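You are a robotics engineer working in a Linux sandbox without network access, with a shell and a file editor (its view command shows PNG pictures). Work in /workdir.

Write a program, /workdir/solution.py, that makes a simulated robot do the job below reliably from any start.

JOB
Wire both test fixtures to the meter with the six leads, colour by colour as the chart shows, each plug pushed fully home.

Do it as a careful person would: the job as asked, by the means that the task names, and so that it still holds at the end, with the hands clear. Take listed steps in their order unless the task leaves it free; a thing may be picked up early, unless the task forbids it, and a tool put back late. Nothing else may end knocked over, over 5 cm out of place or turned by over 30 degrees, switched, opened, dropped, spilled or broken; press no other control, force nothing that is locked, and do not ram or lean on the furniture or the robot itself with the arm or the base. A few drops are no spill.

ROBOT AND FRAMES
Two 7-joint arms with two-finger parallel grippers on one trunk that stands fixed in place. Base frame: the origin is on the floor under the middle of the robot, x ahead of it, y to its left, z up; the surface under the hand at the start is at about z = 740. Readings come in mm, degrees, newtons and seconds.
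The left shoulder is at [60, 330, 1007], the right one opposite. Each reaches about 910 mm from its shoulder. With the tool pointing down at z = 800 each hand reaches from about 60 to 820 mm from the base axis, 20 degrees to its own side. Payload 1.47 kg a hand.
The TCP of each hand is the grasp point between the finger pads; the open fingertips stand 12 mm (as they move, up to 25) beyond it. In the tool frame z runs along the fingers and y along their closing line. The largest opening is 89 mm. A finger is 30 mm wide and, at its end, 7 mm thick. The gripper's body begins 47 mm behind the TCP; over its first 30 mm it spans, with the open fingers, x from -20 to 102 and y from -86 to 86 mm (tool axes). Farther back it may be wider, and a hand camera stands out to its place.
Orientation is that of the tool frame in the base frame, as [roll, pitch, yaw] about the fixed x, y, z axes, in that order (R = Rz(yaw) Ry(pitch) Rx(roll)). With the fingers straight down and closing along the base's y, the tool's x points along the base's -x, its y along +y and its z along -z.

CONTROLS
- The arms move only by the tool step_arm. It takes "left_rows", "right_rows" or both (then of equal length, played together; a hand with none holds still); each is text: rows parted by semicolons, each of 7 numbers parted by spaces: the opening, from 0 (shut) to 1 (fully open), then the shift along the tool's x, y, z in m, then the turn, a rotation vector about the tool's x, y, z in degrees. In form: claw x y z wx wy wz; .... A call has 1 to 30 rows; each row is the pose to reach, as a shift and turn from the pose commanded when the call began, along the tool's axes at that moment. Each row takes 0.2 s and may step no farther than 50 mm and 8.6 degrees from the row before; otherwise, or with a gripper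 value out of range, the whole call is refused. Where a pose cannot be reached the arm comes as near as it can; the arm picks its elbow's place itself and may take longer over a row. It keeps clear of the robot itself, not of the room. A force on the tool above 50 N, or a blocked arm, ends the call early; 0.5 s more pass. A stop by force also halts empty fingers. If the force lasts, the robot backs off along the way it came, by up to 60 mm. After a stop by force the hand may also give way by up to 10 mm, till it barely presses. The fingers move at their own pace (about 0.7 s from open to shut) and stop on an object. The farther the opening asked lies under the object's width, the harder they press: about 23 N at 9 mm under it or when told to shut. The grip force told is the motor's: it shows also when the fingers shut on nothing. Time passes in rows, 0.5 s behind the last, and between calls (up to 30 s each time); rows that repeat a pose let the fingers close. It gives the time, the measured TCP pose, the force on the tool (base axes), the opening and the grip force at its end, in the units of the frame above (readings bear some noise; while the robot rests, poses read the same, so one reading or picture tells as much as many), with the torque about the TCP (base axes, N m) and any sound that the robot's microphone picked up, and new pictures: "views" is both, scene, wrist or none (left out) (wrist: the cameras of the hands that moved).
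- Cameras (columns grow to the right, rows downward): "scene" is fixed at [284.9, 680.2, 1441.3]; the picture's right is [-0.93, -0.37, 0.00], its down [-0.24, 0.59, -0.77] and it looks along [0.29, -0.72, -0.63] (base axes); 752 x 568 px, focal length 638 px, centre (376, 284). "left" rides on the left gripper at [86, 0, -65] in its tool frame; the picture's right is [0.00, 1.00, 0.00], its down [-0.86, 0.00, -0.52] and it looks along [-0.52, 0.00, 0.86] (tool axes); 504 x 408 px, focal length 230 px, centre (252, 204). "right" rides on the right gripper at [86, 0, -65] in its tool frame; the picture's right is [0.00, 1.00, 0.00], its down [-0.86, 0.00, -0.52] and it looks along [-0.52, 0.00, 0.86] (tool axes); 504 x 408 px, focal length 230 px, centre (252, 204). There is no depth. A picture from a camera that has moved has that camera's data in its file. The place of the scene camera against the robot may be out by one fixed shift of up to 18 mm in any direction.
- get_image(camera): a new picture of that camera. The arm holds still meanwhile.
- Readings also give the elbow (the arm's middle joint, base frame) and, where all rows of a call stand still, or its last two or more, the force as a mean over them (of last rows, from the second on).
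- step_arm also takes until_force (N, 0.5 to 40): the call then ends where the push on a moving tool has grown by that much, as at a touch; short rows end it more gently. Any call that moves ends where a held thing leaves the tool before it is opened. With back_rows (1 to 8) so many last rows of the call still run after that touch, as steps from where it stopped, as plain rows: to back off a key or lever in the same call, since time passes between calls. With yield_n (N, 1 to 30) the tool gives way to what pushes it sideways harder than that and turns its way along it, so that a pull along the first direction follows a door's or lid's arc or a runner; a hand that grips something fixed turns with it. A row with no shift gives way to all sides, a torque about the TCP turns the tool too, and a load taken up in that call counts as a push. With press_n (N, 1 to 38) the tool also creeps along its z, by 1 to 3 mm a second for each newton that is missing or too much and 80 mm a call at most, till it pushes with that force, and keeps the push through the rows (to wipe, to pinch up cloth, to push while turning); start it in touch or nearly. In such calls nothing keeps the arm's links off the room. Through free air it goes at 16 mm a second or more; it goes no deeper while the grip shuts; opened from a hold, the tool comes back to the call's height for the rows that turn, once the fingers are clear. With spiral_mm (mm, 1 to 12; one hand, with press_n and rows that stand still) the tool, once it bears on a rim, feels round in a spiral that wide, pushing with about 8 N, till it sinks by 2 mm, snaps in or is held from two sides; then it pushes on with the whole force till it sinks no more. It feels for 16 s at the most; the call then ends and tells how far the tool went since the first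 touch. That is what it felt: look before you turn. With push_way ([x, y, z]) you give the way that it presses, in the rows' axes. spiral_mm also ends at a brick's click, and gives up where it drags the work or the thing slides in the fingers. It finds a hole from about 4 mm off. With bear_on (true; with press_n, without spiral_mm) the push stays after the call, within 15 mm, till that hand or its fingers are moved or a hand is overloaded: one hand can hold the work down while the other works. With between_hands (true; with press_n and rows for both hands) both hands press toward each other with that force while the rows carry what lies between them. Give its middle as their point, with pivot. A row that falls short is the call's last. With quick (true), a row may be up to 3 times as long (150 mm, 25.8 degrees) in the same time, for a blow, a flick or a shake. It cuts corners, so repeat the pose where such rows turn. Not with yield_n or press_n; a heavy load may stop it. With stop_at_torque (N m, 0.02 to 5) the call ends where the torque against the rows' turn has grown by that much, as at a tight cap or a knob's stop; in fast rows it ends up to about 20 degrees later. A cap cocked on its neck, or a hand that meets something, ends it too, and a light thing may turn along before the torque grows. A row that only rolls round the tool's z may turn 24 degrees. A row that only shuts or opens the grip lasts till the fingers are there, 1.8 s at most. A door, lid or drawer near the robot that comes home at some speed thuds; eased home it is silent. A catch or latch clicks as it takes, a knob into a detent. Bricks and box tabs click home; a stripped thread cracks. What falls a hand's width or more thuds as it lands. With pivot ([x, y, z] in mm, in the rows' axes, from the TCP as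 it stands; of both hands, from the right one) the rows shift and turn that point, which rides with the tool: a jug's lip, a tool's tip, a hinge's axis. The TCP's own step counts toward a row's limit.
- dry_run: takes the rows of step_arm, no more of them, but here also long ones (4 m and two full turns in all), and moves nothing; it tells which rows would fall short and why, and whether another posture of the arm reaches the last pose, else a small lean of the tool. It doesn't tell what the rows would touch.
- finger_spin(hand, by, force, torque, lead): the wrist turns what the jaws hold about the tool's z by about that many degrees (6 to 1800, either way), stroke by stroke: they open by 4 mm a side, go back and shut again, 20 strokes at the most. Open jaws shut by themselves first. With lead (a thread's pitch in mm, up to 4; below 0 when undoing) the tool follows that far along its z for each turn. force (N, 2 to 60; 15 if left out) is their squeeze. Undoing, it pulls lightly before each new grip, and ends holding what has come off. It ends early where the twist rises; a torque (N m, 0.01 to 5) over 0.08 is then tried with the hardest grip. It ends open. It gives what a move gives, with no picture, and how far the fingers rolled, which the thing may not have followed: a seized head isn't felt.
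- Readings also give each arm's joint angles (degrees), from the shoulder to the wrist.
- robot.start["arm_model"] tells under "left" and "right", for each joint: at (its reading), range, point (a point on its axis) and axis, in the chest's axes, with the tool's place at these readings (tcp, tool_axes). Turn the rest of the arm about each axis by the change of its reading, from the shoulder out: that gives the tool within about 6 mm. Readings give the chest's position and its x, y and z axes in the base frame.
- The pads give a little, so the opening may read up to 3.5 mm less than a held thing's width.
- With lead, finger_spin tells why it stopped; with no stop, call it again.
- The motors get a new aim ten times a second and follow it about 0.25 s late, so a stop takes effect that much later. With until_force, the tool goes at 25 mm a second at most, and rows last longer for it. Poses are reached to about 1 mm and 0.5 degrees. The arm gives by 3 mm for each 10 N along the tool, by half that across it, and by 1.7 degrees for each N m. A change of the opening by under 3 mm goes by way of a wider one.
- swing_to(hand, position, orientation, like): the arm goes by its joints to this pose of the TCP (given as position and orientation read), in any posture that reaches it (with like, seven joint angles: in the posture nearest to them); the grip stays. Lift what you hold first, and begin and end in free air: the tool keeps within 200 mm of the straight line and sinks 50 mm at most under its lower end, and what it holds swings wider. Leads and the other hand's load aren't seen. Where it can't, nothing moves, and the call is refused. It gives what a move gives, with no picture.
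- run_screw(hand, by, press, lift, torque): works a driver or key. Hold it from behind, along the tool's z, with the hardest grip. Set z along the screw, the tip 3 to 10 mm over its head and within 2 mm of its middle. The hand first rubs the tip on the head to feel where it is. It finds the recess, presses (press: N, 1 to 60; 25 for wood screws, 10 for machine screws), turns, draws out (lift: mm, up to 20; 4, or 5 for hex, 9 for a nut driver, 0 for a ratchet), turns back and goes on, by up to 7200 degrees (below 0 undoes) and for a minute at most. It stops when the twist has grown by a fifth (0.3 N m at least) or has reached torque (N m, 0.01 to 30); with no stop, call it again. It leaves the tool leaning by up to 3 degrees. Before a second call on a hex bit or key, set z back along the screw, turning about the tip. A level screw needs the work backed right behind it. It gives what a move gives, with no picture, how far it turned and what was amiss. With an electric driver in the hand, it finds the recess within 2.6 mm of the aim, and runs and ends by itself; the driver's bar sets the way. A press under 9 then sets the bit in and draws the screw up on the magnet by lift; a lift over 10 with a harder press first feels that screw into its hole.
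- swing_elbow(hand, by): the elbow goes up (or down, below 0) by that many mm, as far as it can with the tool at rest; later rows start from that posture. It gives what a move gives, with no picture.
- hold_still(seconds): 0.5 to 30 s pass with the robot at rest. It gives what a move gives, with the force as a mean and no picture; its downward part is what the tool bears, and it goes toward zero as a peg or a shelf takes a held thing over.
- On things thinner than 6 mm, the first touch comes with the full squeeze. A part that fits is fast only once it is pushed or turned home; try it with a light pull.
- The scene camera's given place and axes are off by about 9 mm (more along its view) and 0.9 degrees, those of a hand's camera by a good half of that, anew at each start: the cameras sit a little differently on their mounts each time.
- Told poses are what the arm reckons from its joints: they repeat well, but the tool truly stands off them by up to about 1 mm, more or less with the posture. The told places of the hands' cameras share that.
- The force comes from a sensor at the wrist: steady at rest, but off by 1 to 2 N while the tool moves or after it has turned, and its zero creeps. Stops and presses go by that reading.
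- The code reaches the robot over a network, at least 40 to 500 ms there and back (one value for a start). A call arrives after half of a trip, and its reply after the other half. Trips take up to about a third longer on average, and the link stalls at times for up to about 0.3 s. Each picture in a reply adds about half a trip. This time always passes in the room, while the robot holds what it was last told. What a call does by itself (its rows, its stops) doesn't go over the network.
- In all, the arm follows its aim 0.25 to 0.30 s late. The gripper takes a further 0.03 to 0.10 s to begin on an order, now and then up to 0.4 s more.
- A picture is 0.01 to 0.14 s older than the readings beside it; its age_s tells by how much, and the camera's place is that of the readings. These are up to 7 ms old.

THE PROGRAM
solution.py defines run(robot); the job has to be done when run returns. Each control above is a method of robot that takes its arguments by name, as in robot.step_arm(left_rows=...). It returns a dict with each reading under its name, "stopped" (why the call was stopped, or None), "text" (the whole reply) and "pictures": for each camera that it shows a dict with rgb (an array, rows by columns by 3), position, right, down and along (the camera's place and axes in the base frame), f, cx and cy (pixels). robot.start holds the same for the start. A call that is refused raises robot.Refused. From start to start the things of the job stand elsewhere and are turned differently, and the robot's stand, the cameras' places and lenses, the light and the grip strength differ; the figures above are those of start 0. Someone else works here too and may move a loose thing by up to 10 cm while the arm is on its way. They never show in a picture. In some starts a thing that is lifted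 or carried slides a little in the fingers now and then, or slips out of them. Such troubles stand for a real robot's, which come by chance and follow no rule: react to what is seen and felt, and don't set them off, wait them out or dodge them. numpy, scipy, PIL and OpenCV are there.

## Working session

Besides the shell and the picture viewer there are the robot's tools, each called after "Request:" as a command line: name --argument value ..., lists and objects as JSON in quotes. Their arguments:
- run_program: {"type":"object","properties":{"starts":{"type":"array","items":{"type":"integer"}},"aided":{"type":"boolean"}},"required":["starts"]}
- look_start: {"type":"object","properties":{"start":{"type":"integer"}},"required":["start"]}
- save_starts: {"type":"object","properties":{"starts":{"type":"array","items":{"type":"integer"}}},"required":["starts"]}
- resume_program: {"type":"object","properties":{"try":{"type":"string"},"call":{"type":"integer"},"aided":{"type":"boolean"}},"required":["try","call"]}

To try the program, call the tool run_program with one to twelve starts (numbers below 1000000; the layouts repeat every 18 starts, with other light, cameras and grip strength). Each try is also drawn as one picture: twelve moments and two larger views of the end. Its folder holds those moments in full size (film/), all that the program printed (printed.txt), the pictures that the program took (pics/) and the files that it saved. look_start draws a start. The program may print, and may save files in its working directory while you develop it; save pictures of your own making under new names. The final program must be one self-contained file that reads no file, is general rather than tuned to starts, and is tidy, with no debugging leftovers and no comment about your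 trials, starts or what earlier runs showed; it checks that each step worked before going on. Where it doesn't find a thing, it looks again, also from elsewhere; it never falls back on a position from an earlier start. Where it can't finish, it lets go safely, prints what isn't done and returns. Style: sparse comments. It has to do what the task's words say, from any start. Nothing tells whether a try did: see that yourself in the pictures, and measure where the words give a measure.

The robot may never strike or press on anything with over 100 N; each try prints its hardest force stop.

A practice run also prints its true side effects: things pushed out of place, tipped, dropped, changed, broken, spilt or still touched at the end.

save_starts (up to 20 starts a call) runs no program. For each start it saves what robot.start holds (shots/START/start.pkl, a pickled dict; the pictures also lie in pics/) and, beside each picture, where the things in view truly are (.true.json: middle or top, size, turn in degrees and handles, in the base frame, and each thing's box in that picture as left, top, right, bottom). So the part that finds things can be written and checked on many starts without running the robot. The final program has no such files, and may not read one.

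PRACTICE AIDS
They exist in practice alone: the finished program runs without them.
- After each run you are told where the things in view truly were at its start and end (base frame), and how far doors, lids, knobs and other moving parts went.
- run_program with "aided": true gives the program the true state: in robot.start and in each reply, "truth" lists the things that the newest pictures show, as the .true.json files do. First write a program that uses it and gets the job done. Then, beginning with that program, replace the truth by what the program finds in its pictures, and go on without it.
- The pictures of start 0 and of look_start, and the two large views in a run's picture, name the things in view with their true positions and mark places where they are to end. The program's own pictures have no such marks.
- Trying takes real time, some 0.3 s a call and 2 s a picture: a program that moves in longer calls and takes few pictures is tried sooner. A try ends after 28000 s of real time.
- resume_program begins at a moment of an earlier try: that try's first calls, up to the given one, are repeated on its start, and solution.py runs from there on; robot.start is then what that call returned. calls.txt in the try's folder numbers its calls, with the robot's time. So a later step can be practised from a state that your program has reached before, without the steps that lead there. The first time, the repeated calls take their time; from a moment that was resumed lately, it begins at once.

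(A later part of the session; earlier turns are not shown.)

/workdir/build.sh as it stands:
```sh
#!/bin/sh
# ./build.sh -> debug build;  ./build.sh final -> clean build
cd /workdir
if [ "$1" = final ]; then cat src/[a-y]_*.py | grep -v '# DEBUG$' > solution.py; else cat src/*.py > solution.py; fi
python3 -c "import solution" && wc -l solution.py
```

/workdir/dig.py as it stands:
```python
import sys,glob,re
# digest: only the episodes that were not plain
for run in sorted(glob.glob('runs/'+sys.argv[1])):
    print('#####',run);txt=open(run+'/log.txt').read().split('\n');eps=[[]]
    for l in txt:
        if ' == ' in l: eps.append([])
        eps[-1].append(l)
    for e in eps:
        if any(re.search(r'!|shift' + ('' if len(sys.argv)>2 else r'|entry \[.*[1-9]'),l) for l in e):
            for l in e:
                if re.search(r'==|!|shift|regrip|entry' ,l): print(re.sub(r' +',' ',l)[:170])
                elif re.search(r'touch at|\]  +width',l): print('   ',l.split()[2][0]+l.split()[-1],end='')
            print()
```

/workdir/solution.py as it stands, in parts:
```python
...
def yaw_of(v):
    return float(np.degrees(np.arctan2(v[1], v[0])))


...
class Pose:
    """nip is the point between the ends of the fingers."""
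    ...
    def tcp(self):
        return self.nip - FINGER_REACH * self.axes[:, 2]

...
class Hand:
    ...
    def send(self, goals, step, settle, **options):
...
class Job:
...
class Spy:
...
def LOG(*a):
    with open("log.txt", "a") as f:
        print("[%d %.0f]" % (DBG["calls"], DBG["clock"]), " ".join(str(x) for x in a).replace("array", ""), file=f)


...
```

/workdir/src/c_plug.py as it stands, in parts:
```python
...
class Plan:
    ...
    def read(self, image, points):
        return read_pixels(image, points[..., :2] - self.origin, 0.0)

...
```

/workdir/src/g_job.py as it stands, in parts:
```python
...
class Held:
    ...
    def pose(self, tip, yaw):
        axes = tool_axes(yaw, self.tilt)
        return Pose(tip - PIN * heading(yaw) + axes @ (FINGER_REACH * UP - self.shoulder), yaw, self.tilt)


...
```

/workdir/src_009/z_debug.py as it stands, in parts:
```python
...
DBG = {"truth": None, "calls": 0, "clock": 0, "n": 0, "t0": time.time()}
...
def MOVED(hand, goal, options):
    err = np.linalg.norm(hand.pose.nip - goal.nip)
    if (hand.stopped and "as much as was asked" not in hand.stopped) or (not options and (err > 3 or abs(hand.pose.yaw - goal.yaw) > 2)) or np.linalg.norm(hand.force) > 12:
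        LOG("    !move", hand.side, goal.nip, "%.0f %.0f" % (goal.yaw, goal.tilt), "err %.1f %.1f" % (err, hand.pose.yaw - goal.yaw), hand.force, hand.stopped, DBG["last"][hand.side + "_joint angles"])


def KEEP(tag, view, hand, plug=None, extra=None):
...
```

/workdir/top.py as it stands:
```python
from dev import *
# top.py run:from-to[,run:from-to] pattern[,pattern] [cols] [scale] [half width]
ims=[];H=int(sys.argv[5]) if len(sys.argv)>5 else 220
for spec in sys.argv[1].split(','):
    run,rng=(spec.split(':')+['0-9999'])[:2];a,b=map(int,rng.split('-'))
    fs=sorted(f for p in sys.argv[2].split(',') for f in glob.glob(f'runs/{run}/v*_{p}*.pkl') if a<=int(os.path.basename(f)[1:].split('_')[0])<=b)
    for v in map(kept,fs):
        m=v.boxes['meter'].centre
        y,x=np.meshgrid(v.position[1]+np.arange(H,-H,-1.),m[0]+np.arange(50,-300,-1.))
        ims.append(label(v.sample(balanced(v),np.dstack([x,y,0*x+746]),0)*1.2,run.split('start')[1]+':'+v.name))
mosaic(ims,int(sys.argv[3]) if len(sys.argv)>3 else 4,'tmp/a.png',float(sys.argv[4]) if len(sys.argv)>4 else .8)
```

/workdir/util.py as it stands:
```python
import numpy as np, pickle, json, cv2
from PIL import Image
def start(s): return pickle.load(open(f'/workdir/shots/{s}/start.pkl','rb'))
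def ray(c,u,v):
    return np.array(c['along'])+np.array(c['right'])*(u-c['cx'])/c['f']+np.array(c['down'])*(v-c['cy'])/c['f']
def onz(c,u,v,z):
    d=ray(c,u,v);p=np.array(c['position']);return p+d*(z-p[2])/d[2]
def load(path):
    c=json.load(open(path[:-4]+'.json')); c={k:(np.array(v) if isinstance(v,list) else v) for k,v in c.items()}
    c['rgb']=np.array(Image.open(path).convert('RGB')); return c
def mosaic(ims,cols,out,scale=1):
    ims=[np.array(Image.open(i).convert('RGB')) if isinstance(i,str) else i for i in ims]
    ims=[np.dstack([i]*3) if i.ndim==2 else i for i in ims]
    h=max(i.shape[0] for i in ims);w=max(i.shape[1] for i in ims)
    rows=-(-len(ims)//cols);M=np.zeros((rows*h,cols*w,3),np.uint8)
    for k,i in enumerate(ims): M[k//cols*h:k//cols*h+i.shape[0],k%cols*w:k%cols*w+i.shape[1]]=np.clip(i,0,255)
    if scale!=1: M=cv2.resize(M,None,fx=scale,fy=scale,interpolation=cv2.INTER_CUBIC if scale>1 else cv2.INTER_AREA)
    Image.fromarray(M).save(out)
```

Request:
run_program --starts '[0,2,3,6,7,8]' --aided true

```text
start 0: the program ran to its end; ended at 559 s after 317 calls; force stops 0; side effects: none; picture: runs/010_start0/film.png
truly, at the start (base frame, mm): red test lead middle [607.0, 300.0, 743.0]; red plug middle [713.0, 386.0, 746.0], turned -64.0 degrees; red plug middle [740.0, 328.0, 746.0], turned -64.0 degrees; black test lead middle [513.0, -25.0, 743.0]; black plug middle [637.0, 31.0, 746.0], turned -79.0 degrees; black plug middle [649.0, -32.0, 746.0], turned -79.0 degrees; yellow test lead middle [521.0, 108.0, 743.0]; yellow plug middle [619.0, 203.0, 746.0], turned -59.0 degrees; yellow plug middle [652.0, 148.0, 746.0], turned -59.0 degrees; yellow test lead middle [520.0, -122.0, 743.0]; yellow plug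 middle [653.0, -95.0, 746.0], turned -92.0 degrees; yellow plug middle [651.0, -159.0, 746.0], turned -92.0 degrees; black test lead middle [513.0, -353.0, 743.0]; black plug middle [648.0, -333.0, 746.0], turned -95.0 degrees; black plug middle [642.0, -396.0, 746.0], turned -95.0 degrees; red test lead middle [530.0, -240.0, 743.0]
truly, at the end (base frame, mm): red test lead middle [623.0, 161.0, 768.0]; red plug middle [718.0, 257.0, 782.0], turned -93.0 degrees; red plug middle [706.0, 77.0, 782.0], turned -93.0 degrees; black test lead middle [587.0, 126.0, 759.0]; black plug middle [715.0, 222.0, 782.0], turned -93.0 degrees; black plug middle [704.0, 41.0, 782.0], turned -93.0 degrees; yellow test lead middle [585.0, 109.0, 759.0]; yellow plug middle [713.0, 186.0, 782.0], turned -94.0 degrees; yellow plug middle [702.0, 5.0, 782.0], turned -93.0 degrees; yellow test lead middle [584.0, -197.0, 757.0]; yellow plug middle [695.0, -139.0, 782.0], turned -93.0 degrees; yellow plug middle [727.0, -236.0, 782.0], turned -93.0 degrees; black test lead middle [608.0, -189.0, 766.0]; black plug middle [696.0, -103.0, 782.0], turned -93.0 degrees; black plug middle [725.0, -272.0, 782.0], turned -93.0 degrees; red test lead middle [595.0, -191.0, 762.0]
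Side A: the fingers shut on nothing
All twelve plugs are home.

start 2: the program ran to its end; ended at 443 s after 293 calls; force stops 0; side effects: none; picture: runs/010_start2/film.png
truly, at the start (base frame, mm): red test lead middle [324.0, 230.0, 743.0]; red plug middle [453.0, 270.0, 746.0], turned -86.0 degrees; red plug middle [459.0, 206.0, 746.0], turned -87.0 degrees; black test lead middle [346.0, 2.0, 743.0]; black plug middle [446.0, 94.0, 746.0], turned -61.0 degrees; black plug middle [477.0, 38.0, 746.0], turned -61.0 degrees; yellow test lead middle [395.0, 222.0, 743.0]; yellow plug middle [532.0, 259.0, 746.0], turned -88.0 degrees; yellow plug middle [523.0, 195.0, 746.0], turned -83.0 degrees; yellow test lead middle [363.0, -83.0, 743.0]; yellow plug middle [494.0, -36.0, 746.0], turned -82.0 degrees; yellow plug middle [494.0, -98.0, 746.0], turned -91.0 degrees; black test lead middle [297.0, -337.0, 743.0]; black plug middle [418.0, -275.0, 746.0], turned -76.0 degrees; black plug middle [433.0, -337.0, 746.0], turned -76.0 degrees; red test lead middle [346.0, -133.0, 744.0]
truly, at the end (base frame, mm): red test lead middle [450.0, 194.0, 761.0]; red plug middle [575.0, 305.0, 782.0], turned -93.0 degrees; red plug middle [566.0, 116.0, 782.0], turned -90.0 degrees; black test lead middle [447.0, 175.0, 760.0]; black plug middle [573.0, 269.0, 782.0], turned -93.0 degrees; black plug middle [566.0, 80.0, 782.0], turned -90.0 degrees; yellow test lead middle [449.0, 160.0, 761.0]; yellow plug middle [571.0, 233.0, 782.0], turned -93.0 degrees; yellow plug middle [566.0, 44.0, 782.0], turned -90.0 degrees; yellow test lead middle [441.0, -129.0, 758.0]; yellow plug middle [566.0, -100.0, 782.0], turned -90.0 degrees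; yellow plug middle [570.0, -196.0, 782.0], turned -106.0 degrees; black test lead middle [459.0, -130.0, 766.0]; black plug middle [566.0, -64.0, 782.0], turned -90.0 degrees; black plug middle [560.0, -231.0, 782.0], turned -106.0 degrees; red test lead middle [442.0, -138.0, 759.0]
All twelve plugs are home.

start 3: the program ran to its end; ended at 1129 s after 660 calls; force stops 0; side effects: none; picture: runs/010_start3/film.png
truly, at the start (base frame, mm): red test lead middle [498.0, 415.0, 743.0]; red plug middle [629.0, 378.0, 746.0], turned -119.0 degrees; red plug middle [598.0, 322.0, 746.0], turned -119.0 degrees; black test lead middle [506.0, 75.0, 743.0]; black plug middle [633.0, 123.0, 746.0], turned -81.0 degrees; black plug middle [641.0, 59.0, 746.0], turned -88.0 degrees; yellow test lead middle [476.0, 180.0, 743.0]; yellow plug middle [592.0, 251.0, 746.0], turned -72.0 degrees; yellow plug middle [612.0, 190.0, 746.0], turned -72.0 degrees; yellow test lead middle [486.0, 7.0, 743.0]; yellow plug middle [622.0, 8.0, 746.0], turned -102.0 degrees; yellow plug middle [607.0, -55.0, 746.0], turned -103.0 degrees; black test lead middle [506.0, -298.0, 743.0]; black plug middle [638.0, -253.0, 746.0], turned -80.0 degrees; black plug middle [638.0, -317.0, 746.0], turned -86.0 degrees; red test lead middle [504.0, -261.0, 743.0]
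truly, at the end (base frame, mm): red test lead middle [610.0, 225.0, 763.0]; red plug middle [715.0, 124.0, 782.0], turned -93.0 degrees; red plug middle [708.0, 330.0, 782.0], turned -90.0 degrees; black test lead middle [636.0, 121.0, 761.0]; black plug middle [707.0, 293.0, 782.0], turned -90.0 degrees; black plug middle [701.0, 77.0, 747.0], turned -22.0 degrees; yellow test lead middle [589.0, 166.0, 759.0]; yellow plug middle [707.0, 258.0, 782.0], turned -91.0 degrees; yellow plug middle [712.0, 52.0, 782.0], turned -93.0 degrees; yellow test lead middle [633.0, -72.0, 767.0]; yellow plug middle [727.0, -189.0, 782.0], turned -98.0 degrees; yellow plug middle [706.0, -92.0, 782.0], turned -93.0 degrees; black test lead middle [591.0, -131.0, 757.0]; black plug middle [707.0, -56.0, 782.0], turned -93.0 degrees; black plug middle [723.0, -225.0, 782.0], turned -97.0 degrees; red test lead middle [602.0, -135.0, 759.0]
Side A: the lead is out of reach
Side A: the lead is out of reach
Side A: the lead is out of reach
Side A: the fingers came down on something
Side A: the plug is no longer there
Side A: the plug is no longer there
Side A: the plug is no longer there
Side A: the plug is no longer there
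Side A: the plug is no longer there
Side A: the plug is no longer there
Side A: the plug is no longer there
Side A: the plug is no longer there
Side A: the plug is no longer there
Side A: the plug is no longer there
Side A: the plug is no longer there
Side A: the plug is no longer there
Side A: the plug is no longer there
Side A: the plug is no longer there
Side A: the plug is no longer there
Side A: the plug is no longer there
Side A: the plug is no longer there
Side A: the plug is no longer there
Side A: the plug is no longer there
Side A: the plug is no longer there
Side A: the plug is no longer there
Side A: the plug is no longer there
Side A: the plug is no longer there
Side A: the plug is no longer there
Side A: the plug is no longer there
Side A: the plug is no longer there
Side A: the plug is no longer there
Side A: the plug is no longer there
Side A: the plug is no longer there
Side A: the plug is no longer there
Side A: the plug is no longer there
Side A: the plug is no longer there
Side A: the plug is no longer there
Side A: the plug is no longer there
Side A: the plug is no longer there
Side A: the plug is no longer there
Side A: the plug is no longer there
Side A: the plug is no longer there
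Side A: the plug is no longer there
Side A: the plug is no longer there
Side A: the plug is no longer there
Side A: the plug is no longer there
Side A: the plug is no longer there
Side A: the plug is no longer there
Side A: the plug is no longer there
Side A: the plug is no longer there
Side A: the plug is no longer there
Not done: black plug at meter A

start 6: the program ran to its end; ended at 458 s after 275 calls; force stops 0; side effects: none; picture: runs/010_start6/film.png
truly, at the start (base frame, mm): red test lead middle [472.0, 221.0, 743.0]; red plug middle [608.0, 213.0, 746.0], turned -107.0 degrees; red plug middle [590.0, 152.0, 746.0], turned -107.0 degrees; black test lead middle [467.0, -23.0, 743.0]; black plug middle [600.0, -48.0, 746.0], turned -113.0 degrees; black plug middle [574.0, -107.0, 746.0], turned -117.0 degrees; yellow test lead middle [471.0, 60.0, 743.0]; yellow plug middle [608.0, 60.0, 746.0], turned -102.0 degrees; yellow plug middle [592.0, -2.0, 746.0], turned -107.0 degrees; yellow test lead middle [437.0, -191.0, 743.0]; yellow plug middle [570.0, -166.0, 746.0], turned -93.0 degrees; yellow plug middle [568.0, -229.0, 746.0], turned -93.0 degrees; black test lead middle [430.0, -468.0, 744.0]; black plug middle [565.0, -444.0, 746.0], turned -92.0 degrees; black plug middle [560.0, -508.0, 746.0], turned -95.0 degrees; red test lead middle [480.0, -419.0, 743.0]
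truly, at the end (base frame, mm): red test lead middle [537.0, 46.0, 761.0]; red plug middle [664.0, 139.0, 782.0], turned -75.0 degrees; red plug middle [660.0, -30.0, 782.0], turned -92.0 degrees; black test lead middle [541.0, 13.0, 760.0]; black plug middle [674.0, 105.0, 782.0], turned -75.0 degrees; black plug middle [658.0, -66.0, 782.0], turned -92.0 degrees; yellow test lead middle [546.0, -12.0, 761.0]; yellow plug middle [683.0, 70.0, 782.0], turned -75.0 degrees; yellow plug middle [657.0, -102.0, 782.0], turned -92.0 degrees; yellow test lead middle [538.0, -316.0, 759.0]; yellow plug middle [652.0, -246.0, 782.0], turned -92.0 degrees; yellow plug middle [678.0, -351.0, 782.0], turned -86.0 degrees; black test lead middle [581.0, -262.0, 771.0]; black plug middle [653.0, -210.0, 782.0], turned -92.0 degrees; black plug middle [681.0, -387.0, 782.0], turned -86.0 degrees; red test lead middle [557.0, -307.0, 759.0]
All twelve plugs are home.

start 7: the program ran to its end; ended at 51 s after 34 calls; force stops 0; side effects: none; picture: runs/010_start7/film.png
truly, at the start (base frame, mm): red test lead middle [276.0, 243.0, 742.0]; red plug middle [411.0, 261.0, 746.0], turned -96.0 degrees; red plug middle [404.0, 197.0, 746.0], turned -96.0 degrees; black test lead middle [350.0, 3.0, 743.0]; black plug middle [484.0, 25.0, 746.0], turned -94.0 degrees; black plug middle [479.0, -38.0, 746.0], turned -94.0 degrees; yellow test lead middle [348.0, 134.0, 743.0]; yellow plug middle [477.0, 178.0, 746.0], turned -85.0 degrees; yellow plug middle [483.0, 114.0, 746.0], turned -85.0 degrees; yellow test lead middle [336.0, -148.0, 743.0]; yellow plug middle [471.0, -134.0, 746.0], turned -97.0 degrees; yellow plug middle [463.0, -198.0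, 746.0], turned -97.0 degrees; black test lead middle [271.0, -318.0, 743.0]; black plug middle [406.0, -346.0, 746.0], turned -117.0 degrees; black plug middle [376.0, -403.0, 746.0], turned -117.0 degrees; red test lead middle [362.0, -291.0, 743.0]
truly, at the end (base frame, mm): red test lead middle [276.0, 243.0, 742.0]; red plug middle [411.0, 261.0, 746.0], turned -96.0 degrees; red plug middle [404.0, 197.0, 746.0], turned -96.0 degrees; black test lead middle [350.0, 3.0, 743.0]; black plug middle [484.0, 25.0, 746.0], turned -94.0 degrees; black plug middle [479.0, -38.0, 746.0], turned -94.0 degrees; yellow test lead middle [348.0, 134.0, 743.0]; yellow plug middle [477.0, 178.0, 746.0], turned -85.0 degrees; yellow plug middle [483.0, 114.0, 746.0], turned -85.0 degrees; yellow test lead middle [336.0, -148.0, 743.0]; yellow plug middle [471.0, -134.0, 746.0], turned -97.0 degrees; yellow plug middle [463.0, -198.0, 746.0], turned -97.0 degrees; black test lead middle [271.0, -318.0, 743.0]; black plug middle [406.0, -346.0, 746.0], turned -117.0 degrees; black plug middle [376.0, -403.0, 746.0], turned -117.0 degrees; red test lead middle [362.0, -291.0, 743.0]
Looking for the meter and fixture B again: the arm fell short
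Looking for the meter and fixture B again: the arm fell short
Looking for the meter and fixture B again: the arm fell short
Looking for the meter and fixture B again: the arm fell short
Looking for the meter and fixture B again: the arm fell short
Stopped: the meter or fixture B was not found
Not done: red plug at fixture A1, black plug at fixture A2, yellow plug at fixture A3, red plug at meter A, black plug at meter A, yellow plug at meter A, yellow plug at fixture B1, black plug at fixture B2, red plug at fixture B3, red plug at meter B, black plug at meter B, yellow plug at meter B

start 8: the program ran to its end; ended at 1507 s after 910 calls; force stops 0; side effects: none; picture: runs/010_start8/film.png
truly, at the start (base frame, mm): red test lead middle [446.0, 117.0, 743.0]; red plug middle [552.0, 202.0, 746.0], turned -64.0 degrees; red plug middle [580.0, 145.0, 746.0], turned -67.0 degrees; black test lead middle [429.0, -87.0, 743.0]; black plug middle [565.0, -93.0, 746.0], turned -106.0 degrees; black plug middle [547.0, -154.0, 746.0], turned -106.0 degrees; yellow test lead middle [377.0, 54.0, 743.0]; yellow plug middle [511.0, 28.0, 746.0], turned -112.0 degrees; yellow plug middle [484.0, -30.0, 746.0], turned -115.0 degrees; yellow test lead middle [401.0, -194.0, 743.0]; yellow plug middle [535.0, -220.0, 746.0], turned -115.0 degrees; yellow plug middle [508.0, -278.0, 746.0], turned -115.0 degrees; black test lead middle [401.0, -456.0, 743.0]; black plug middle [536.0, -441.0, 746.0], turned -98.0 degrees; black plug middle [528.0, -505.0, 746.0], turned -98.0 degrees; red test lead middle [355.0, -375.0, 743.0]
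truly, at the end (base frame, mm): red test lead middle [492.0, -68.0, 757.0]; red plug middle [549.0, 38.0, 747.0], turned -91.0 degrees; red plug middle [610.0, -82.0, 782.0], turned -92.0 degrees; black test lead middle [512.0, -70.0, 760.0]; black plug middle [625.0, 47.0, 782.0], turned -80.0 degrees; black plug middle [610.0, -119.0, 782.0], turned -91.0 degrees; yellow test lead middle [500.0, -84.0, 758.0]; yellow plug middle [631.0, 11.0, 782.0], turned -80.0 degrees; yellow plug middle [609.0, -155.0, 782.0], turned -91.0 degrees; yellow test lead middle [495.0, -354.0, 763.0]; yellow plug middle [615.0, -422.0, 782.0], turned -88.0 degrees; yellow plug middle [607.0, -299.0, 782.0], turned -91.0 degrees; black test lead middle [489.0, -362.0, 761.0]; black plug middle [607.0, -263.0, 782.0], turned -91.0 degrees; black plug middle [616.0, -458.0, 782.0], turned -89.0 degrees; red test lead middle [447.0, -464.0, 751.0]
Side B: the fingers came down on something
Side B: the arm fell short
Side B: the arm fell short
Side B: the arm fell short
Side B: the arm fell short
Side B: the arm fell short
Side B: the arm fell short
Side B: the arm fell short
Side B: the arm fell short
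Side A: the arm fell short
Side A: the plug is no longer there
Side A: the fingers came down on something
Side A: the plug is no longer there
Side A: the plug is no longer there
Side A: the plug is no longer there
Side B: the arm fell short
Side B: the arm fell short
Side B: the arm fell short
Side B: the arm fell short
Side B: the arm fell short
Side B: the arm fell short
Side B: the arm fell short
Side B: the arm fell short
Side B: the arm fell short
Side B: the arm fell short
Side B: the arm fell short
Side B: the arm fell short
Side B: the arm fell short
Side B: the arm fell short
Side A: the plug is no longer there
Side B: the arm fell short
Side B: the arm fell short
Side B: the arm fell short
Side B: the arm fell short
Side B: the arm fell short
Side B: the arm fell short
Side B: the arm fell short
Side B: the arm fell short
Side B: the arm fell short
Side B: the arm fell short
Side B: the arm fell short
Side B: the arm fell short
Side B: the arm fell short
Side B: the arm fell short
Side A: the fingers came down on something
Side A: the arm fell short
Side A: the arm fell short
Side A: the arm fell short
Side A: the arm fell short
Side A: the arm fell short
Side A: the arm fell short
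Side A: the arm fell short
Side A: the arm fell short
Side A: the arm fell short
Side A: the arm fell short
Side A: the arm fell short
Side A: the arm fell short
Side A: the arm fell short
Side B: the arm fell short
Side B: the arm fell short
Side B: the arm fell short
Side B: the arm fell short
Side B: the arm fell short
Side B: the arm fell short
Side B: the arm fell short
Side B: the arm fell short
Side B: the arm fell short
Side B: the arm fell short
Side B: the arm fell short
Side B: the arm fell short
Side B: the arm fell short
Side B: the arm fell short
Side A: the arm fell short
Side A: the arm fell short
Side A: the arm fell short
Side A: the arm fell short
Side A: the arm fell short
Side A: the arm fell short
Side A: the arm fell short
Side A: the arm fell short
Side A: the arm fell short
Side A: the arm fell short
Side A: the arm fell short
Side A: the arm fell short
Side A: the arm fell short
Side A: the arm fell short
Not done: red plug at fixture A1, red plug at meter B
```

```bash
cd /workdir; sed -i '/print(f"Side {side}: {failure}")/d' src/g_job.py; cut -c1-190 runs/010_start7/log.txt | grep -v fit | tail -7; python3 dig.py 010_start3 x | head -32;  python3 dig.py 010_start8 x | head -24; grep -c . runs/010_start8/log.txt;  grep '!move left' runs/010_start8/log.txt | cut -c1-190 | sed -n '1,3p;10p'; python3 -c "
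from util import *
for j in zip(*[start(0)['arm_model']['right'][k] for k in ('at','range','point','axis')]): print(j)
print(start(0)['arm_model']['left']['range'])"
```

```text
[25 36]     !move right [ 499.5 -330.8  848.1] 3 6 err 8.0 -5.8 [ 0.3 -0.1 -0.1] None [173.6, 4.4, -172.4, 141.9, -0.8, 33.1, -175.6]
[27 38] panel 0.92
[29 43] panel 0.60
[30 46]     !move right [ 516.6 -188.9  848.1] 25 25 err 48.5 -15.4 [-0.2 -0.2 -0.4] None [175.6, 14.5, -157.4, 159.7, 6.1, 4.7, -176.5]
[31 47]     !move right [ 399.  -336.   927.6] 0 30 err 149.0 8.9 [-0.2 -0.2 -0.1] None [175.0, 16.5, -157.1, 160.6, 6.1, 5.9, -175.9]
[32 48]     !move right [ 489.  -216.   927.6] 0 30 err 52.1 8.9 [ 0.  -0.2  0.3] None [176.0, 18.4, -158.0, 159.8, 6.9, 8.6, -176.5]
[33 49]     !move right [ 329.  -216.   927.6] 0 30 err 128.4 6.7 [-0.2 -0.2  0.2] None [176.5, 26.3, -154.5, 163.8, 10.3, 11.8, -173.5]
##### runs/010_start3
[183 324] == black plug at meter A [690. 69.2 746.6] 95.0
[185 329] left tilt 6 room -0.0 entry None
[185 329] !SETBACK the lead is out of reach

[190 336] == black plug at meter A [690. 69.2 746.6] 95.0
[192 342] left tilt 6 room 0.3 entry None
[192 342] !SETBACK the lead is out of reach

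[218 384] == black plug at meter A [690.8 69.2 746.6] 95.0
[220 390] left tilt 6 room 0.2 entry None
[220 390] !SETBACK the lead is out of reach

[246 442] == black plug at meter A [690. 69.8 746.6] 95.0
[248 447] left tilt 1 room 0.5 entry None
[248 447] shift: hold 108 behind, room -1.0, by [-63.4 -30.4 0. ] yaw -45 turn 31
    t6.0[251 453] !SETBACK the fingers came down on something

[257 460] == black plug at meter A [702.2 70.5 746.6] 75.0
[259 465] !SETBACK the plug is no longer there

[264 471] == black plug at meter A [702. 69.8 746.6] 75.0
[266 475] !SETBACK the plug is no longer there

[271 482] == black plug at meter A [702. 69.8 746.6] 75.0
[273 486] !SETBACK the plug is no longer there

[303 541] == black plug at meter A [701.2 65. 746.6] 75.0
[306 550] !SETBACK the plug is no longer there

[312 560] == black plug at meter A [701.2 65. 746.6] 75.0
[314 564] !SETBACK the plug is no longer there
##### runs/010_start8
[104 156] == red plug at meter B [ 484. -324.5 745.9] 35.0
[106 161] right tilt 6 room -1.0 entry None
[106 161] shift: hold 18 behind, room -1.0, by [ 56.5 -28.9 0. ] yaw 33 turn -14
    t8.2[109 166] !SETBACK the fingers came down on something

[113 169] == black plug at fixture B2 [ 536.5 -532.8 745.9] -40.0
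[115 174] right tilt 6 room 3.9 entry [0. 0.]
    t1.8    w12.7[127 193] !probe [3.8 0.1 0.2] [-1. -0.3 1.2] tilt 6 [-0.6 -0.1 0. ]

[136 205] == red plug at meter B [ 482.5 -320.2 745.9] 40.0
[138 210] right tilt 1 room -1.0 entry None
[138 210] shift: hold 63 behind, room -1.0, by [-68.6 -97.2 0. ] yaw -136 turn -40
[139 214] !move right [ 447.4 -353.1 791.9] -136 1 err 22.3 87.1 [ 1.1 -1.1 0.1] None [82.2, 91.8, -99.7, 135.5, 84.5, 96.7, 175.5]
[139 214] !SETBACK the arm fell short

[142 216] == red plug at meter B [ 483. -319.8 745.9] 40.0
[144 220] right tilt 1 room -1.0 entry None
[144 220] shift: hold 83 behind, room -1.0, by [ 46.5 -18. 0. ] yaw -131 turn -17
[145 224] !move right [ 433.8 -367.6 791.9] -131 1 err 30.6 80.5 [ 1.1 -1.4 -0.2] None [81.6, 94.1, -100.6, 136.8, 85.1, 99.1, 175.2]
[145 224] !SETBACK the arm fell short

[148 226] == red plug at meter B [ 482.2 -320.5 745.9] 45.0
[149 230] !move right [ 479.8 -323. 794.6] -135 1 err 105.5 76.7 [ 1.3 -1.5 0.1] None [57.0, 110.5, -128.1, 125.3, 85.9, 136.1, 175.4]
913
[282 432]     !move left [549.8  61.  801.5] 72 1 err 6.4 0.0 [0.  0.  0.1] None [10.7, 28.2, 20.7, 106.2, -13.7, 48.5, -69.2]
[337 516]     !move left [514.9  40.9 801.5] 56 1 err 4.0 -0.2 [ 0.3 -0.3  0.4] None [3.3, 27.2, 32.5, 110.7, -20.8, 47.9, -76.6]
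[421 666]     !move left [450.1  -2.  961.4] 0 -8 err 3.7 0.1 [1.2 0.1 0.3] None [5.3, 16.6, 37.6, 96.3, -5.1, 76.7, -136.3]
(79.21, [-175.0, 175.0], [60.0, -330.0, 0.0], [0.0, 0.0, 1.0])
(-33.33, [-116.0, 118.0], [60.0, -330.0, 0.0], [-0.9823, 0.1871, 0.0])
(-45.34, [-175.0, 175.0], [29.9, -488.1, 244.8], [-0.1028, -0.5397, 0.8356])
(119.73, [-3.0, 181.0], [72.3, -464.8, 265.1], [-0.5793, 0.7154, 0.3908])
(-23.08, [-175.0, 175.0], [354.5, -260.4, 309.1], [0.7532, 0.6531, -0.0791])
(85.47, [-95.0, 178.0], [354.5, -260.4, 309.1], [-0.6551, 0.7555, 0.0])
(-139.02, [-175.0, 175.0], [411.9, -210.6, 212.1], [-0.0001, 0.0, -1.0])
[[-175.0, 175.0], [-116.0, 118.0], [-175.0, 175.0], [-3.0, 181.0], [-175.0, 175.0], [-95.0, 178.0], [-175.0, 175.0]]Traceback (most recent call last):
  File "/workdir/dig.py", line 11, in <module>
    if re.search(r'==|!|shift|regrip|entry' ,l): print(re.sub(r' +',' ',l)[:170])
                                                 ~~~~~^^^^^^^^^^^^^^^^^^^^^^^^^^^
BrokenPipeError: [Errno 32] Broken pipe
```

```bash
cd /workdir && python3 - <<'EOF'
s=open('src/z_debug.py').read()
s=s.replace('''    err = np.linalg.norm(hand.pose.nip - goal.nip)
''','''    err = np.linalg.norm(hand.pose.nip - goal.nip)
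    with open("joints.txt", "a") as f:
        print(DBG["calls"], "%.0f" % DBG["clock"], hand.side[0], *np.round([*hand.pose.nip, hand.pose.yaw, hand.pose.tilt]).astype(int), "|", *np.round(DBG["last"][hand.side + "_joint angles"]).astype(int), "| %.0f" % err, file=f)
    if DBG["calls"] > LIMIT: raise SystemError("limit")
''').replace("DBG = {","LIMIT = 140\nDBG = {")
open('src/z_debug.py','w').write(s)
EOF
./build.sh; python3 top.py 010_start3:120-260,010_start8:88-137,010_start8:255-420 over 6 0.6 220
```

```text
1456 solution.py
```

View /workdir/tmp/a.png

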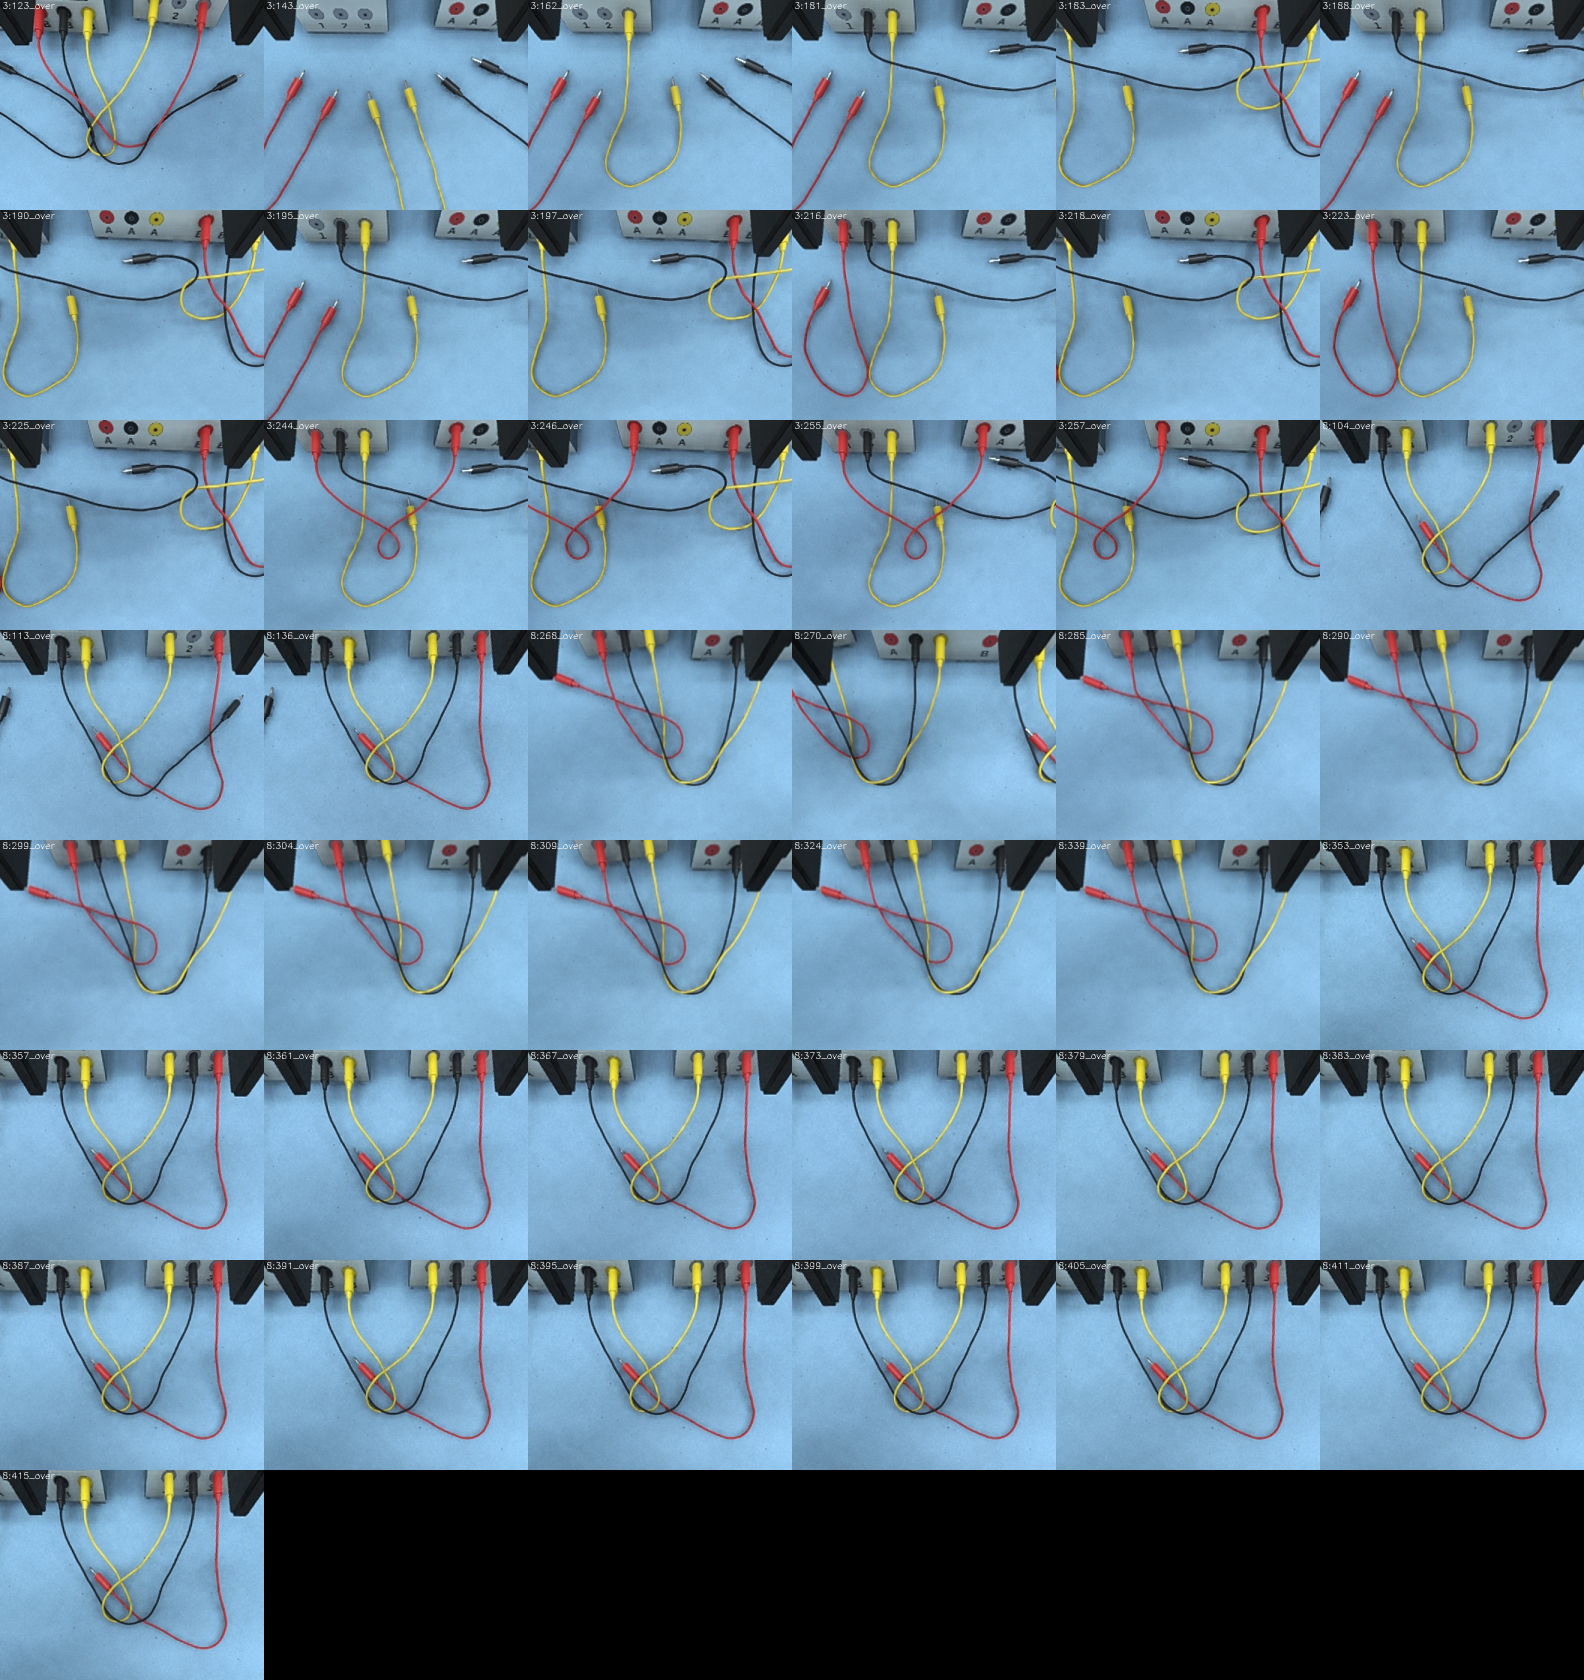

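Request:
run_program --starts '[7,8]' --aided true

```text
start 7: the program ran to its end; ended at 48 s after 34 calls; force stops 0; side effects: none; picture: runs/011_start7/film.png
truly, at the start (base frame, mm): red test lead middle [276.0, 243.0, 742.0]; red plug middle [411.0, 261.0, 746.0], turned -96.0 degrees; red plug middle [404.0, 197.0, 746.0], turned -96.0 degrees; black test lead middle [350.0, 3.0, 743.0]; black plug middle [484.0, 25.0, 746.0], turned -94.0 degrees; black plug middle [479.0, -38.0, 746.0], turned -94.0 degrees; yellow test lead middle [348.0, 134.0, 743.0]; yellow plug middle [477.0, 178.0, 746.0], turned -85.0 degrees; yellow plug middle [483.0, 114.0, 746.0], turned -85.0 degrees; yellow test lead middle [336.0, -148.0, 743.0]; yellow plug middle [471.0, -134.0, 746.0], turned -97.0 degrees; yellow plug middle [463.0, -198.0, 746.0], turned -97.0 degrees; black test lead middle [271.0, -318.0, 743.0]; black plug middle [406.0, -346.0, 746.0], turned -117.0 degrees; black plug middle [376.0, -403.0, 746.0], turned -117.0 degrees; red test lead middle [362.0, -291.0, 743.0]
truly, at the end (base frame, mm): red test lead middle [276.0, 243.0, 742.0]; red plug middle [411.0, 261.0, 746.0], turned -96.0 degrees; red plug middle [404.0, 197.0, 746.0], turned -96.0 degrees; black test lead middle [350.0, 3.0, 743.0]; black plug middle [484.0, 25.0, 746.0], turned -94.0 degrees; black plug middle [479.0, -38.0, 746.0], turned -94.0 degrees; yellow test lead middle [348.0, 134.0, 743.0]; yellow plug middle [477.0, 178.0, 746.0], turned -85.0 degrees; yellow plug middle [483.0, 114.0, 746.0], turned -85.0 degrees; yellow test lead middle [336.0, -148.0, 743.0]; yellow plug middle [471.0, -134.0, 746.0], turned -97.0 degrees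; yellow plug middle [463.0, -198.0, 746.0], turned -97.0 degrees; black test lead middle [271.0, -318.0, 743.0]; black plug middle [406.0, -346.0, 746.0], turned -117.0 degrees; black plug middle [376.0, -403.0, 746.0], turned -117.0 degrees; red test lead middle [362.0, -291.0, 743.0]
Looking for the meter and fixture B again: the arm fell short
Looking for the meter and fixture B again: the arm fell short
Looking for the meter and fixture B again: the arm fell short
Looking for the meter and fixture B again: the arm fell short
Looking for the meter and fixture B again: the arm fell short
Stopped: the meter or fixture B was not found
Not done: red plug at fixture A1, black plug at fixture A2, yellow plug at fixture A3, red plug at meter A, black plug at meter A, yellow plug at meter A, yellow plug at fixture B1, black plug at fixture B2, red plug at fixture B3, red plug at meter B, black plug at meter B, yellow plug at meter B

start 8: the program crashed; ended at 211 s after 142 calls; force stops 0; side effects: none; picture: runs/011_start8/film.png
truly, at the start (base frame, mm): red test lead middle [446.0, 117.0, 743.0]; red plug middle [552.0, 202.0, 746.0], turned -64.0 degrees; red plug middle [580.0, 145.0, 746.0], turned -67.0 degrees; black test lead middle [429.0, -87.0, 743.0]; black plug middle [565.0, -93.0, 746.0], turned -106.0 degrees; black plug middle [547.0, -154.0, 746.0], turned -106.0 degrees; yellow test lead middle [377.0, 54.0, 743.0]; yellow plug middle [511.0, 28.0, 746.0], turned -112.0 degrees; yellow plug middle [484.0, -30.0, 746.0], turned -115.0 degrees; yellow test lead middle [401.0, -194.0, 743.0]; yellow plug middle [535.0, -220.0, 746.0], turned -115.0 degrees; yellow plug middle [508.0, -278.0, 746.0], turned -115.0 degrees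; black test lead middle [401.0, -456.0, 743.0]; black plug middle [536.0, -441.0, 746.0], turned -98.0 degrees; black plug middle [528.0, -505.0, 746.0], turned -98.0 degrees; red test lead middle [355.0, -375.0, 743.0]
truly, at the end (base frame, mm): red test lead middle [446.0, 117.0, 743.0]; red plug middle [552.0, 202.0, 746.0], turned -64.0 degrees; red plug middle [580.0, 145.0, 746.0], turned -67.0 degrees; black test lead middle [429.0, -87.0, 743.0]; black plug middle [565.0, -93.0, 746.0], turned -106.0 degrees; black plug middle [547.0, -154.0, 746.0], turned -106.0 degrees; yellow test lead middle [377.0, 54.0, 743.0]; yellow plug middle [511.0, 28.0, 746.0], turned -112.0 degrees; yellow plug middle [484.0, -30.0, 746.0], turned -115.0 degrees; yellow test lead middle [495.0, -354.0, 762.0]; yellow plug middle [615.0, -422.0, 782.0], turned -89.0 degrees; yellow plug middle [607.0, -299.0, 782.0], turned -91.0 degrees; black test lead middle [489.0, -363.0, 761.0]; black plug middle [607.0, -263.0, 782.0], turned -91.0 degrees; black plug middle [616.0, -458.0, 782.0], turned -89.0 degrees; red test lead middle [448.0, -464.0, 751.0]
Traceback (most recent call last):
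  File "solution.py", line 1397, in run
    Job(robot).run()
    ~~~~~~~~~~~~~~^^
  File "solution.py", line 1384, in run
    self.work()
    ~~~~~~~~~^^
  File "solution.py", line 1372, in work
    self.wire(side)
    ~~~~~~~~~^^^^^^
  File "solution.py", line 1312, in wire
    self.connect(plan, plug, socket)
    ~~~~~~~~~~~~^^^^^^^^^^^^^^^^^^^^
  File "solution.py", line 1282, in connect
    self.insert(hand, self.gauge(hand, plug.colour), socket)
    ~~~~~~~~~~~^^^^^^^^^^^^^^^^^^^^^^^^^^^^^^^^^^^^^^^^^^^^^
  File "solution.py", line 1237, in insert
    return self.push_home(hand, socket)
           ~~~~~~~~~~~~~~^^^^^^^^^^^^^^
  File "solution.py", line 1254, in push_home
    hand.move(hand.pose.shifted(24 * UP), hand.pose.shifted(60 * UP - 25 * ahead), step=22)
    ~~~~~~~~~^^^^^^^^^^^^^^^^^^^^^^^^^^^^^^^^^^^^^^^^^^^^^^^^^^^^^^^^^^^^^^^^^^^^^^^^^^^^^^
  File "solution.py", line 731, in move
    self.send(goals, step, settle)
    ~~~~~~~~~^^^^^^^^^^^^^^^^^^^^^
  File "solution.py", line 723, in send
    MOVED(self, poses[first:first + 30][-1], options)  # DEBUG
    ~~~~~^^^^^^^^^^^^^^^^^^^^^^^^^^^^^^^^^^^^^^^^^^^^
  File "solution.py", line 1435, in MOVED
    if DBG["calls"] > LIMIT: raise SystemError("limit")
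                             ^^^^^^^^^^^^^^^^^^^^^^^^^^
SystemError: limit
```

```bash
cd /workdir && sed -i 's/^LIMIT = 140/LIMIT = 520/' src/z_debug.py; head -16 runs/011_start7/joints.txt; echo; awk '{k=$3" "int($4/25)" "int($5/25)" "int($6/100)" "int($7/10); if (k!=p) print; p=k}' runs/011_start8/joints.txt | head -60
```

```text
1 2 r 330 -400 1030 -30 0 | 46 -55 -37 134 -29 94 -130 | 0
2 4 l 398 70 928 0 30 | 56 -21 -10 148 -42 39 -103 | 1
4 8 l 448 102 872 0 32 | 48 -11 -15 150 -57 23 -97 | 1
6 10 l 510 15 847 -25 25 | 46 10 -11 133 -14 13 -156 | 1
8 13 l 522 -27 847 10 6 | 50 25 -12 102 1 50 -132 | 0
10 14 l 484 123 847 24 25 | 56 1 -24 138 -39 33 -92 | 1
12 16 l 498 158 848 -6 6 | 49 4 -27 132 0 39 -164 | 1
14 20 l 329 398 1031 30 0 | 28 -48 -28 136 -20 88 -141 | 2
15 22 r 398 -216 927 0 30 | 56 -49 -31 163 -56 46 -116 | 1
17 26 r 458 -275 872 0 32 | 50 -31 -50 160 -75 23 -115 | 1
19 29 r 516 -189 847 25 25 | 98 -18 -88 145 -46 15 -156 | 1
21 31 r 529 -148 848 -10 6 | 140 -22 -114 122 -32 48 -125 | 1
23 33 r 487 -294 848 -26 25 | 131 20 -118 154 5 16 -144 | 1
25 35 r 496 -323 847 -2 9 | 176 4 -174 142 -1 33 -175 | 8
26 37 r 399 -96 927 0 30 | 174 38 -129 154 17 30 -150 | 0
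28 41 r 454 -236 872 0 32 | 168 25 -146 166 16 6 -172 | 1

1 2 r 330 -400 1030 -30 0 | -66 -51 33 135 25 91 166 | 0
2 3 l 399 70 927 0 30 | 24 -23 21 150 -25 32 -116 | 1
4 7 l 482 7 872 0 32 | 15 6 28 131 -54 30 -93 | 1
6 10 l 555 -82 846 -25 25 | 10 29 33 108 -46 28 -131 | 1
8 12 l 567 -124 844 10 6 | 25 49 30 68 -29 67 -113 | 2
10 14 l 581 7 846 40 25 | 26 31 17 95 -41 58 -76 | 2
12 16 l 583 44 845 10 6 | 5 29 30 100 -23 52 -126 | 1
14 20 l 330 399 1033 30 0 | -19 -40 4 136 2 84 -166 | 2
15 22 r 399 -322 929 0 30 | -38 -65 42 167 59 50 141 | 1
17 26 r 490 -384 871 0 32 | -58 -25 57 154 74 20 116 | 1
19 28 r 562 -297 848 25 25 | -70 7 72 141 16 14 141 | 2
21 32 r 574 -257 847 -10 6 | 72 28 -68 119 34 48 176 | 1
23 34 r 571 -427 846 -28 24 | 73 34 -79 134 55 25 162 | 1
25 36 r 582 -463 847 1 6 | 44 32 -66 114 41 53 136 | 0
27 38 r 442 -371 960 0 -8 | 96 32 -114 122 26 81 150 | 1
29 43 r 499 -277 794 -25 6 | 90 45 -83 134 58 50 173 | 2
31 44 r 501 -275 794 -25 6 | 90 45 -83 134 58 51 173 | 1
33 48 r 500 -274 743 -25 6 | 83 47 -72 134 66 45 169 | 7
34 48 r 500 -276 744 -25 6 | 83 46 -72 134 66 44 169 | 0
38 53 r 566 -299 799 -1 6 | 70 42 -72 122 54 50 148 | 1
39 54 r 566 -300 779 -1 6 | 68 43 -69 122 57 48 147 | 1
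41 56 r 572 -299 780 -1 6 | 67 44 -68 120 56 49 148 | 1
42 58 r 589 -299 779 -1 6 | 64 45 -66 117 56 50 148 | 1
45 62 r 573 -299 838 -1 6 | 72 39 -76 119 48 54 152 | 1
46 64 r 443 -372 960 0 -8 | 93 35 -112 122 28 82 148 | 1
48 69 r 527 -442 795 -10 6 | 55 33 -70 129 48 43 143 | 1
50 70 r 528 -441 793 -8 6 | 54 32 -69 128 48 43 141 | 1
57 81 r 566 -263 799 -1 6 | 70 35 -66 122 46 45 158 | 1
61 85 r 581 -263 780 -1 6 | 64 39 -61 118 48 45 156 | 8
62 87 r 566 -263 779 -1 6 | 67 37 -62 122 48 44 156 | 1
65 90 r 589 -263 781 -1 6 | 63 40 -60 117 48 46 157 | 1
68 95 r 573 -262 841 -1 6 | 72 32 -70 119 40 50 162 | 1
69 97 r 442 -372 960 0 -8 | 98 29 -114 122 24 80 152 | 0
71 101 r 480 -396 795 5 6 | 69 16 -77 142 31 33 142 | 0
80 112 r 576 -495 800 2 6 | 32 34 -55 115 42 46 132 | 1
81 114 r 574 -496 780 1 6 | 30 36 -53 115 45 44 130 | 1
83 115 r 583 -496 779 2 6 | 29 37 -52 113 45 45 130 | 1
85 120 r 609 -495 779 2 6 | 26 40 -50 107 45 48 132 | 10
87 122 r 584 -495 839 2 6 | 33 31 -58 112 37 51 135 | 1
88 124 r 442 -372 959 0 -8 | 100 26 -116 122 21 79 154 | 1
90 129 r 531 -217 794 -10 6 | 87 47 -78 125 59 53 165 | 1
99 148 r 576 -424 798 2 6 | 52 44 -70 117 56 54 131 | 1
104 154 r 575 -425 778 2 6 | 50 45 -67 118 58 51 129 | 1
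106 156 r 582 -424 781 2 6 | 50 45 -67 116 58 51 130 | 0
108 160 r 607 -423 780 2 5 | 45 48 -64 110 57 54 132 | 13
110 163 r 582 -425 840 2 6 | 54 40 -74 115 50 56 134 | 1
111 165 r 442 -372 961 0 -8 | 90 39 -112 121 32 85 144 | 1
113 169 r 481 -325 794 35 6 | 83 27 -83 140 49 42 109 | 1
120 177 r 442 -372 961 0 -8 | 89 39 -112 121 32 85 144 | 1
122 182 r 528 -531 795 -45 6 | 45 48 -74 120 58 54 165 | 1
131 196 r 575 -460 800 2 6 | 45 40 -66 117 52 50 129 | 1
132 197 r 574 -461 779 2 6 | 43 42 -63 117 54 49 127 | 1
134 198 r 583 -459 780 2 6 | 42 42 -62 115 54 49 128 | 1
140 209 r 610 -459 778 1 6 | 38 46 -60 108 53 52 132 | 9
142 211 r 584 -459 840 1 6 | 46 37 -69 113 46 55 134 | 1
```

```bash
cd /workdir && ./build.sh && cat >> solution.py <<'EOF'

def run(robot):
    robot = Spy(robot)
    job = Job(robot)
    def swing(h, pose, like):
        r = robot.swing_to(hand=h.side, position=pose.tcp.tolist(), orientation=Rotation.from_matrix(pose.axes).as_euler("xyz", degrees=True).tolist(), like=like)
        h.read(r); LOG("swing", h.side, np.round(r[h.side + "_joint angles"]), r[h.side + "_elbow"], h.pose.nip - pose.nip, r["stopped"])
    for h in job.hands.values():
        LOG(robot.start[h.side + "_joint angles"])
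        swing(h, Pose(np.array([380.0, h.sign * 400.0, 1030]), h.sign * 30.0, 0.0), [-120, 35, 110, 130, -30, 90, -130])
    h = job.hands["B"]
    over = Pose(np.array([420.0, -250.0, 960]), 0.0, -8.0)
    for x, y in ((400, -400), (400, -200), (520, -330), (640, -400), (640, -200), (560, -50)):
        h.send([over], 45, 0)
        LOG("over", np.round(DBG["last"]["right_joint angles"]))
        swing(h, over, [-70, 35, 80, 120, -35, 80, -130])
        az = yaw_of(np.array([x, y, 0]) - h.shoulder)
        for d in (0, 40, 55, 70, 85, 0):
            g = Pose(np.array([x, y, 800.0]), az + d, 6.0)
            h.send([g], 45, 1)
            if d != 40: LOG(x, y, d, "err %.0f %.0f" % (np.linalg.norm(h.pose.nip - g.nip), h.pose.yaw - g.yaw), np.round(DBG["last"]["right_joint angles"]).astype(int), np.round(DBG["last"]["right_elbow"]).astype(int))
EOF
```

```text
1456 solution.py
```

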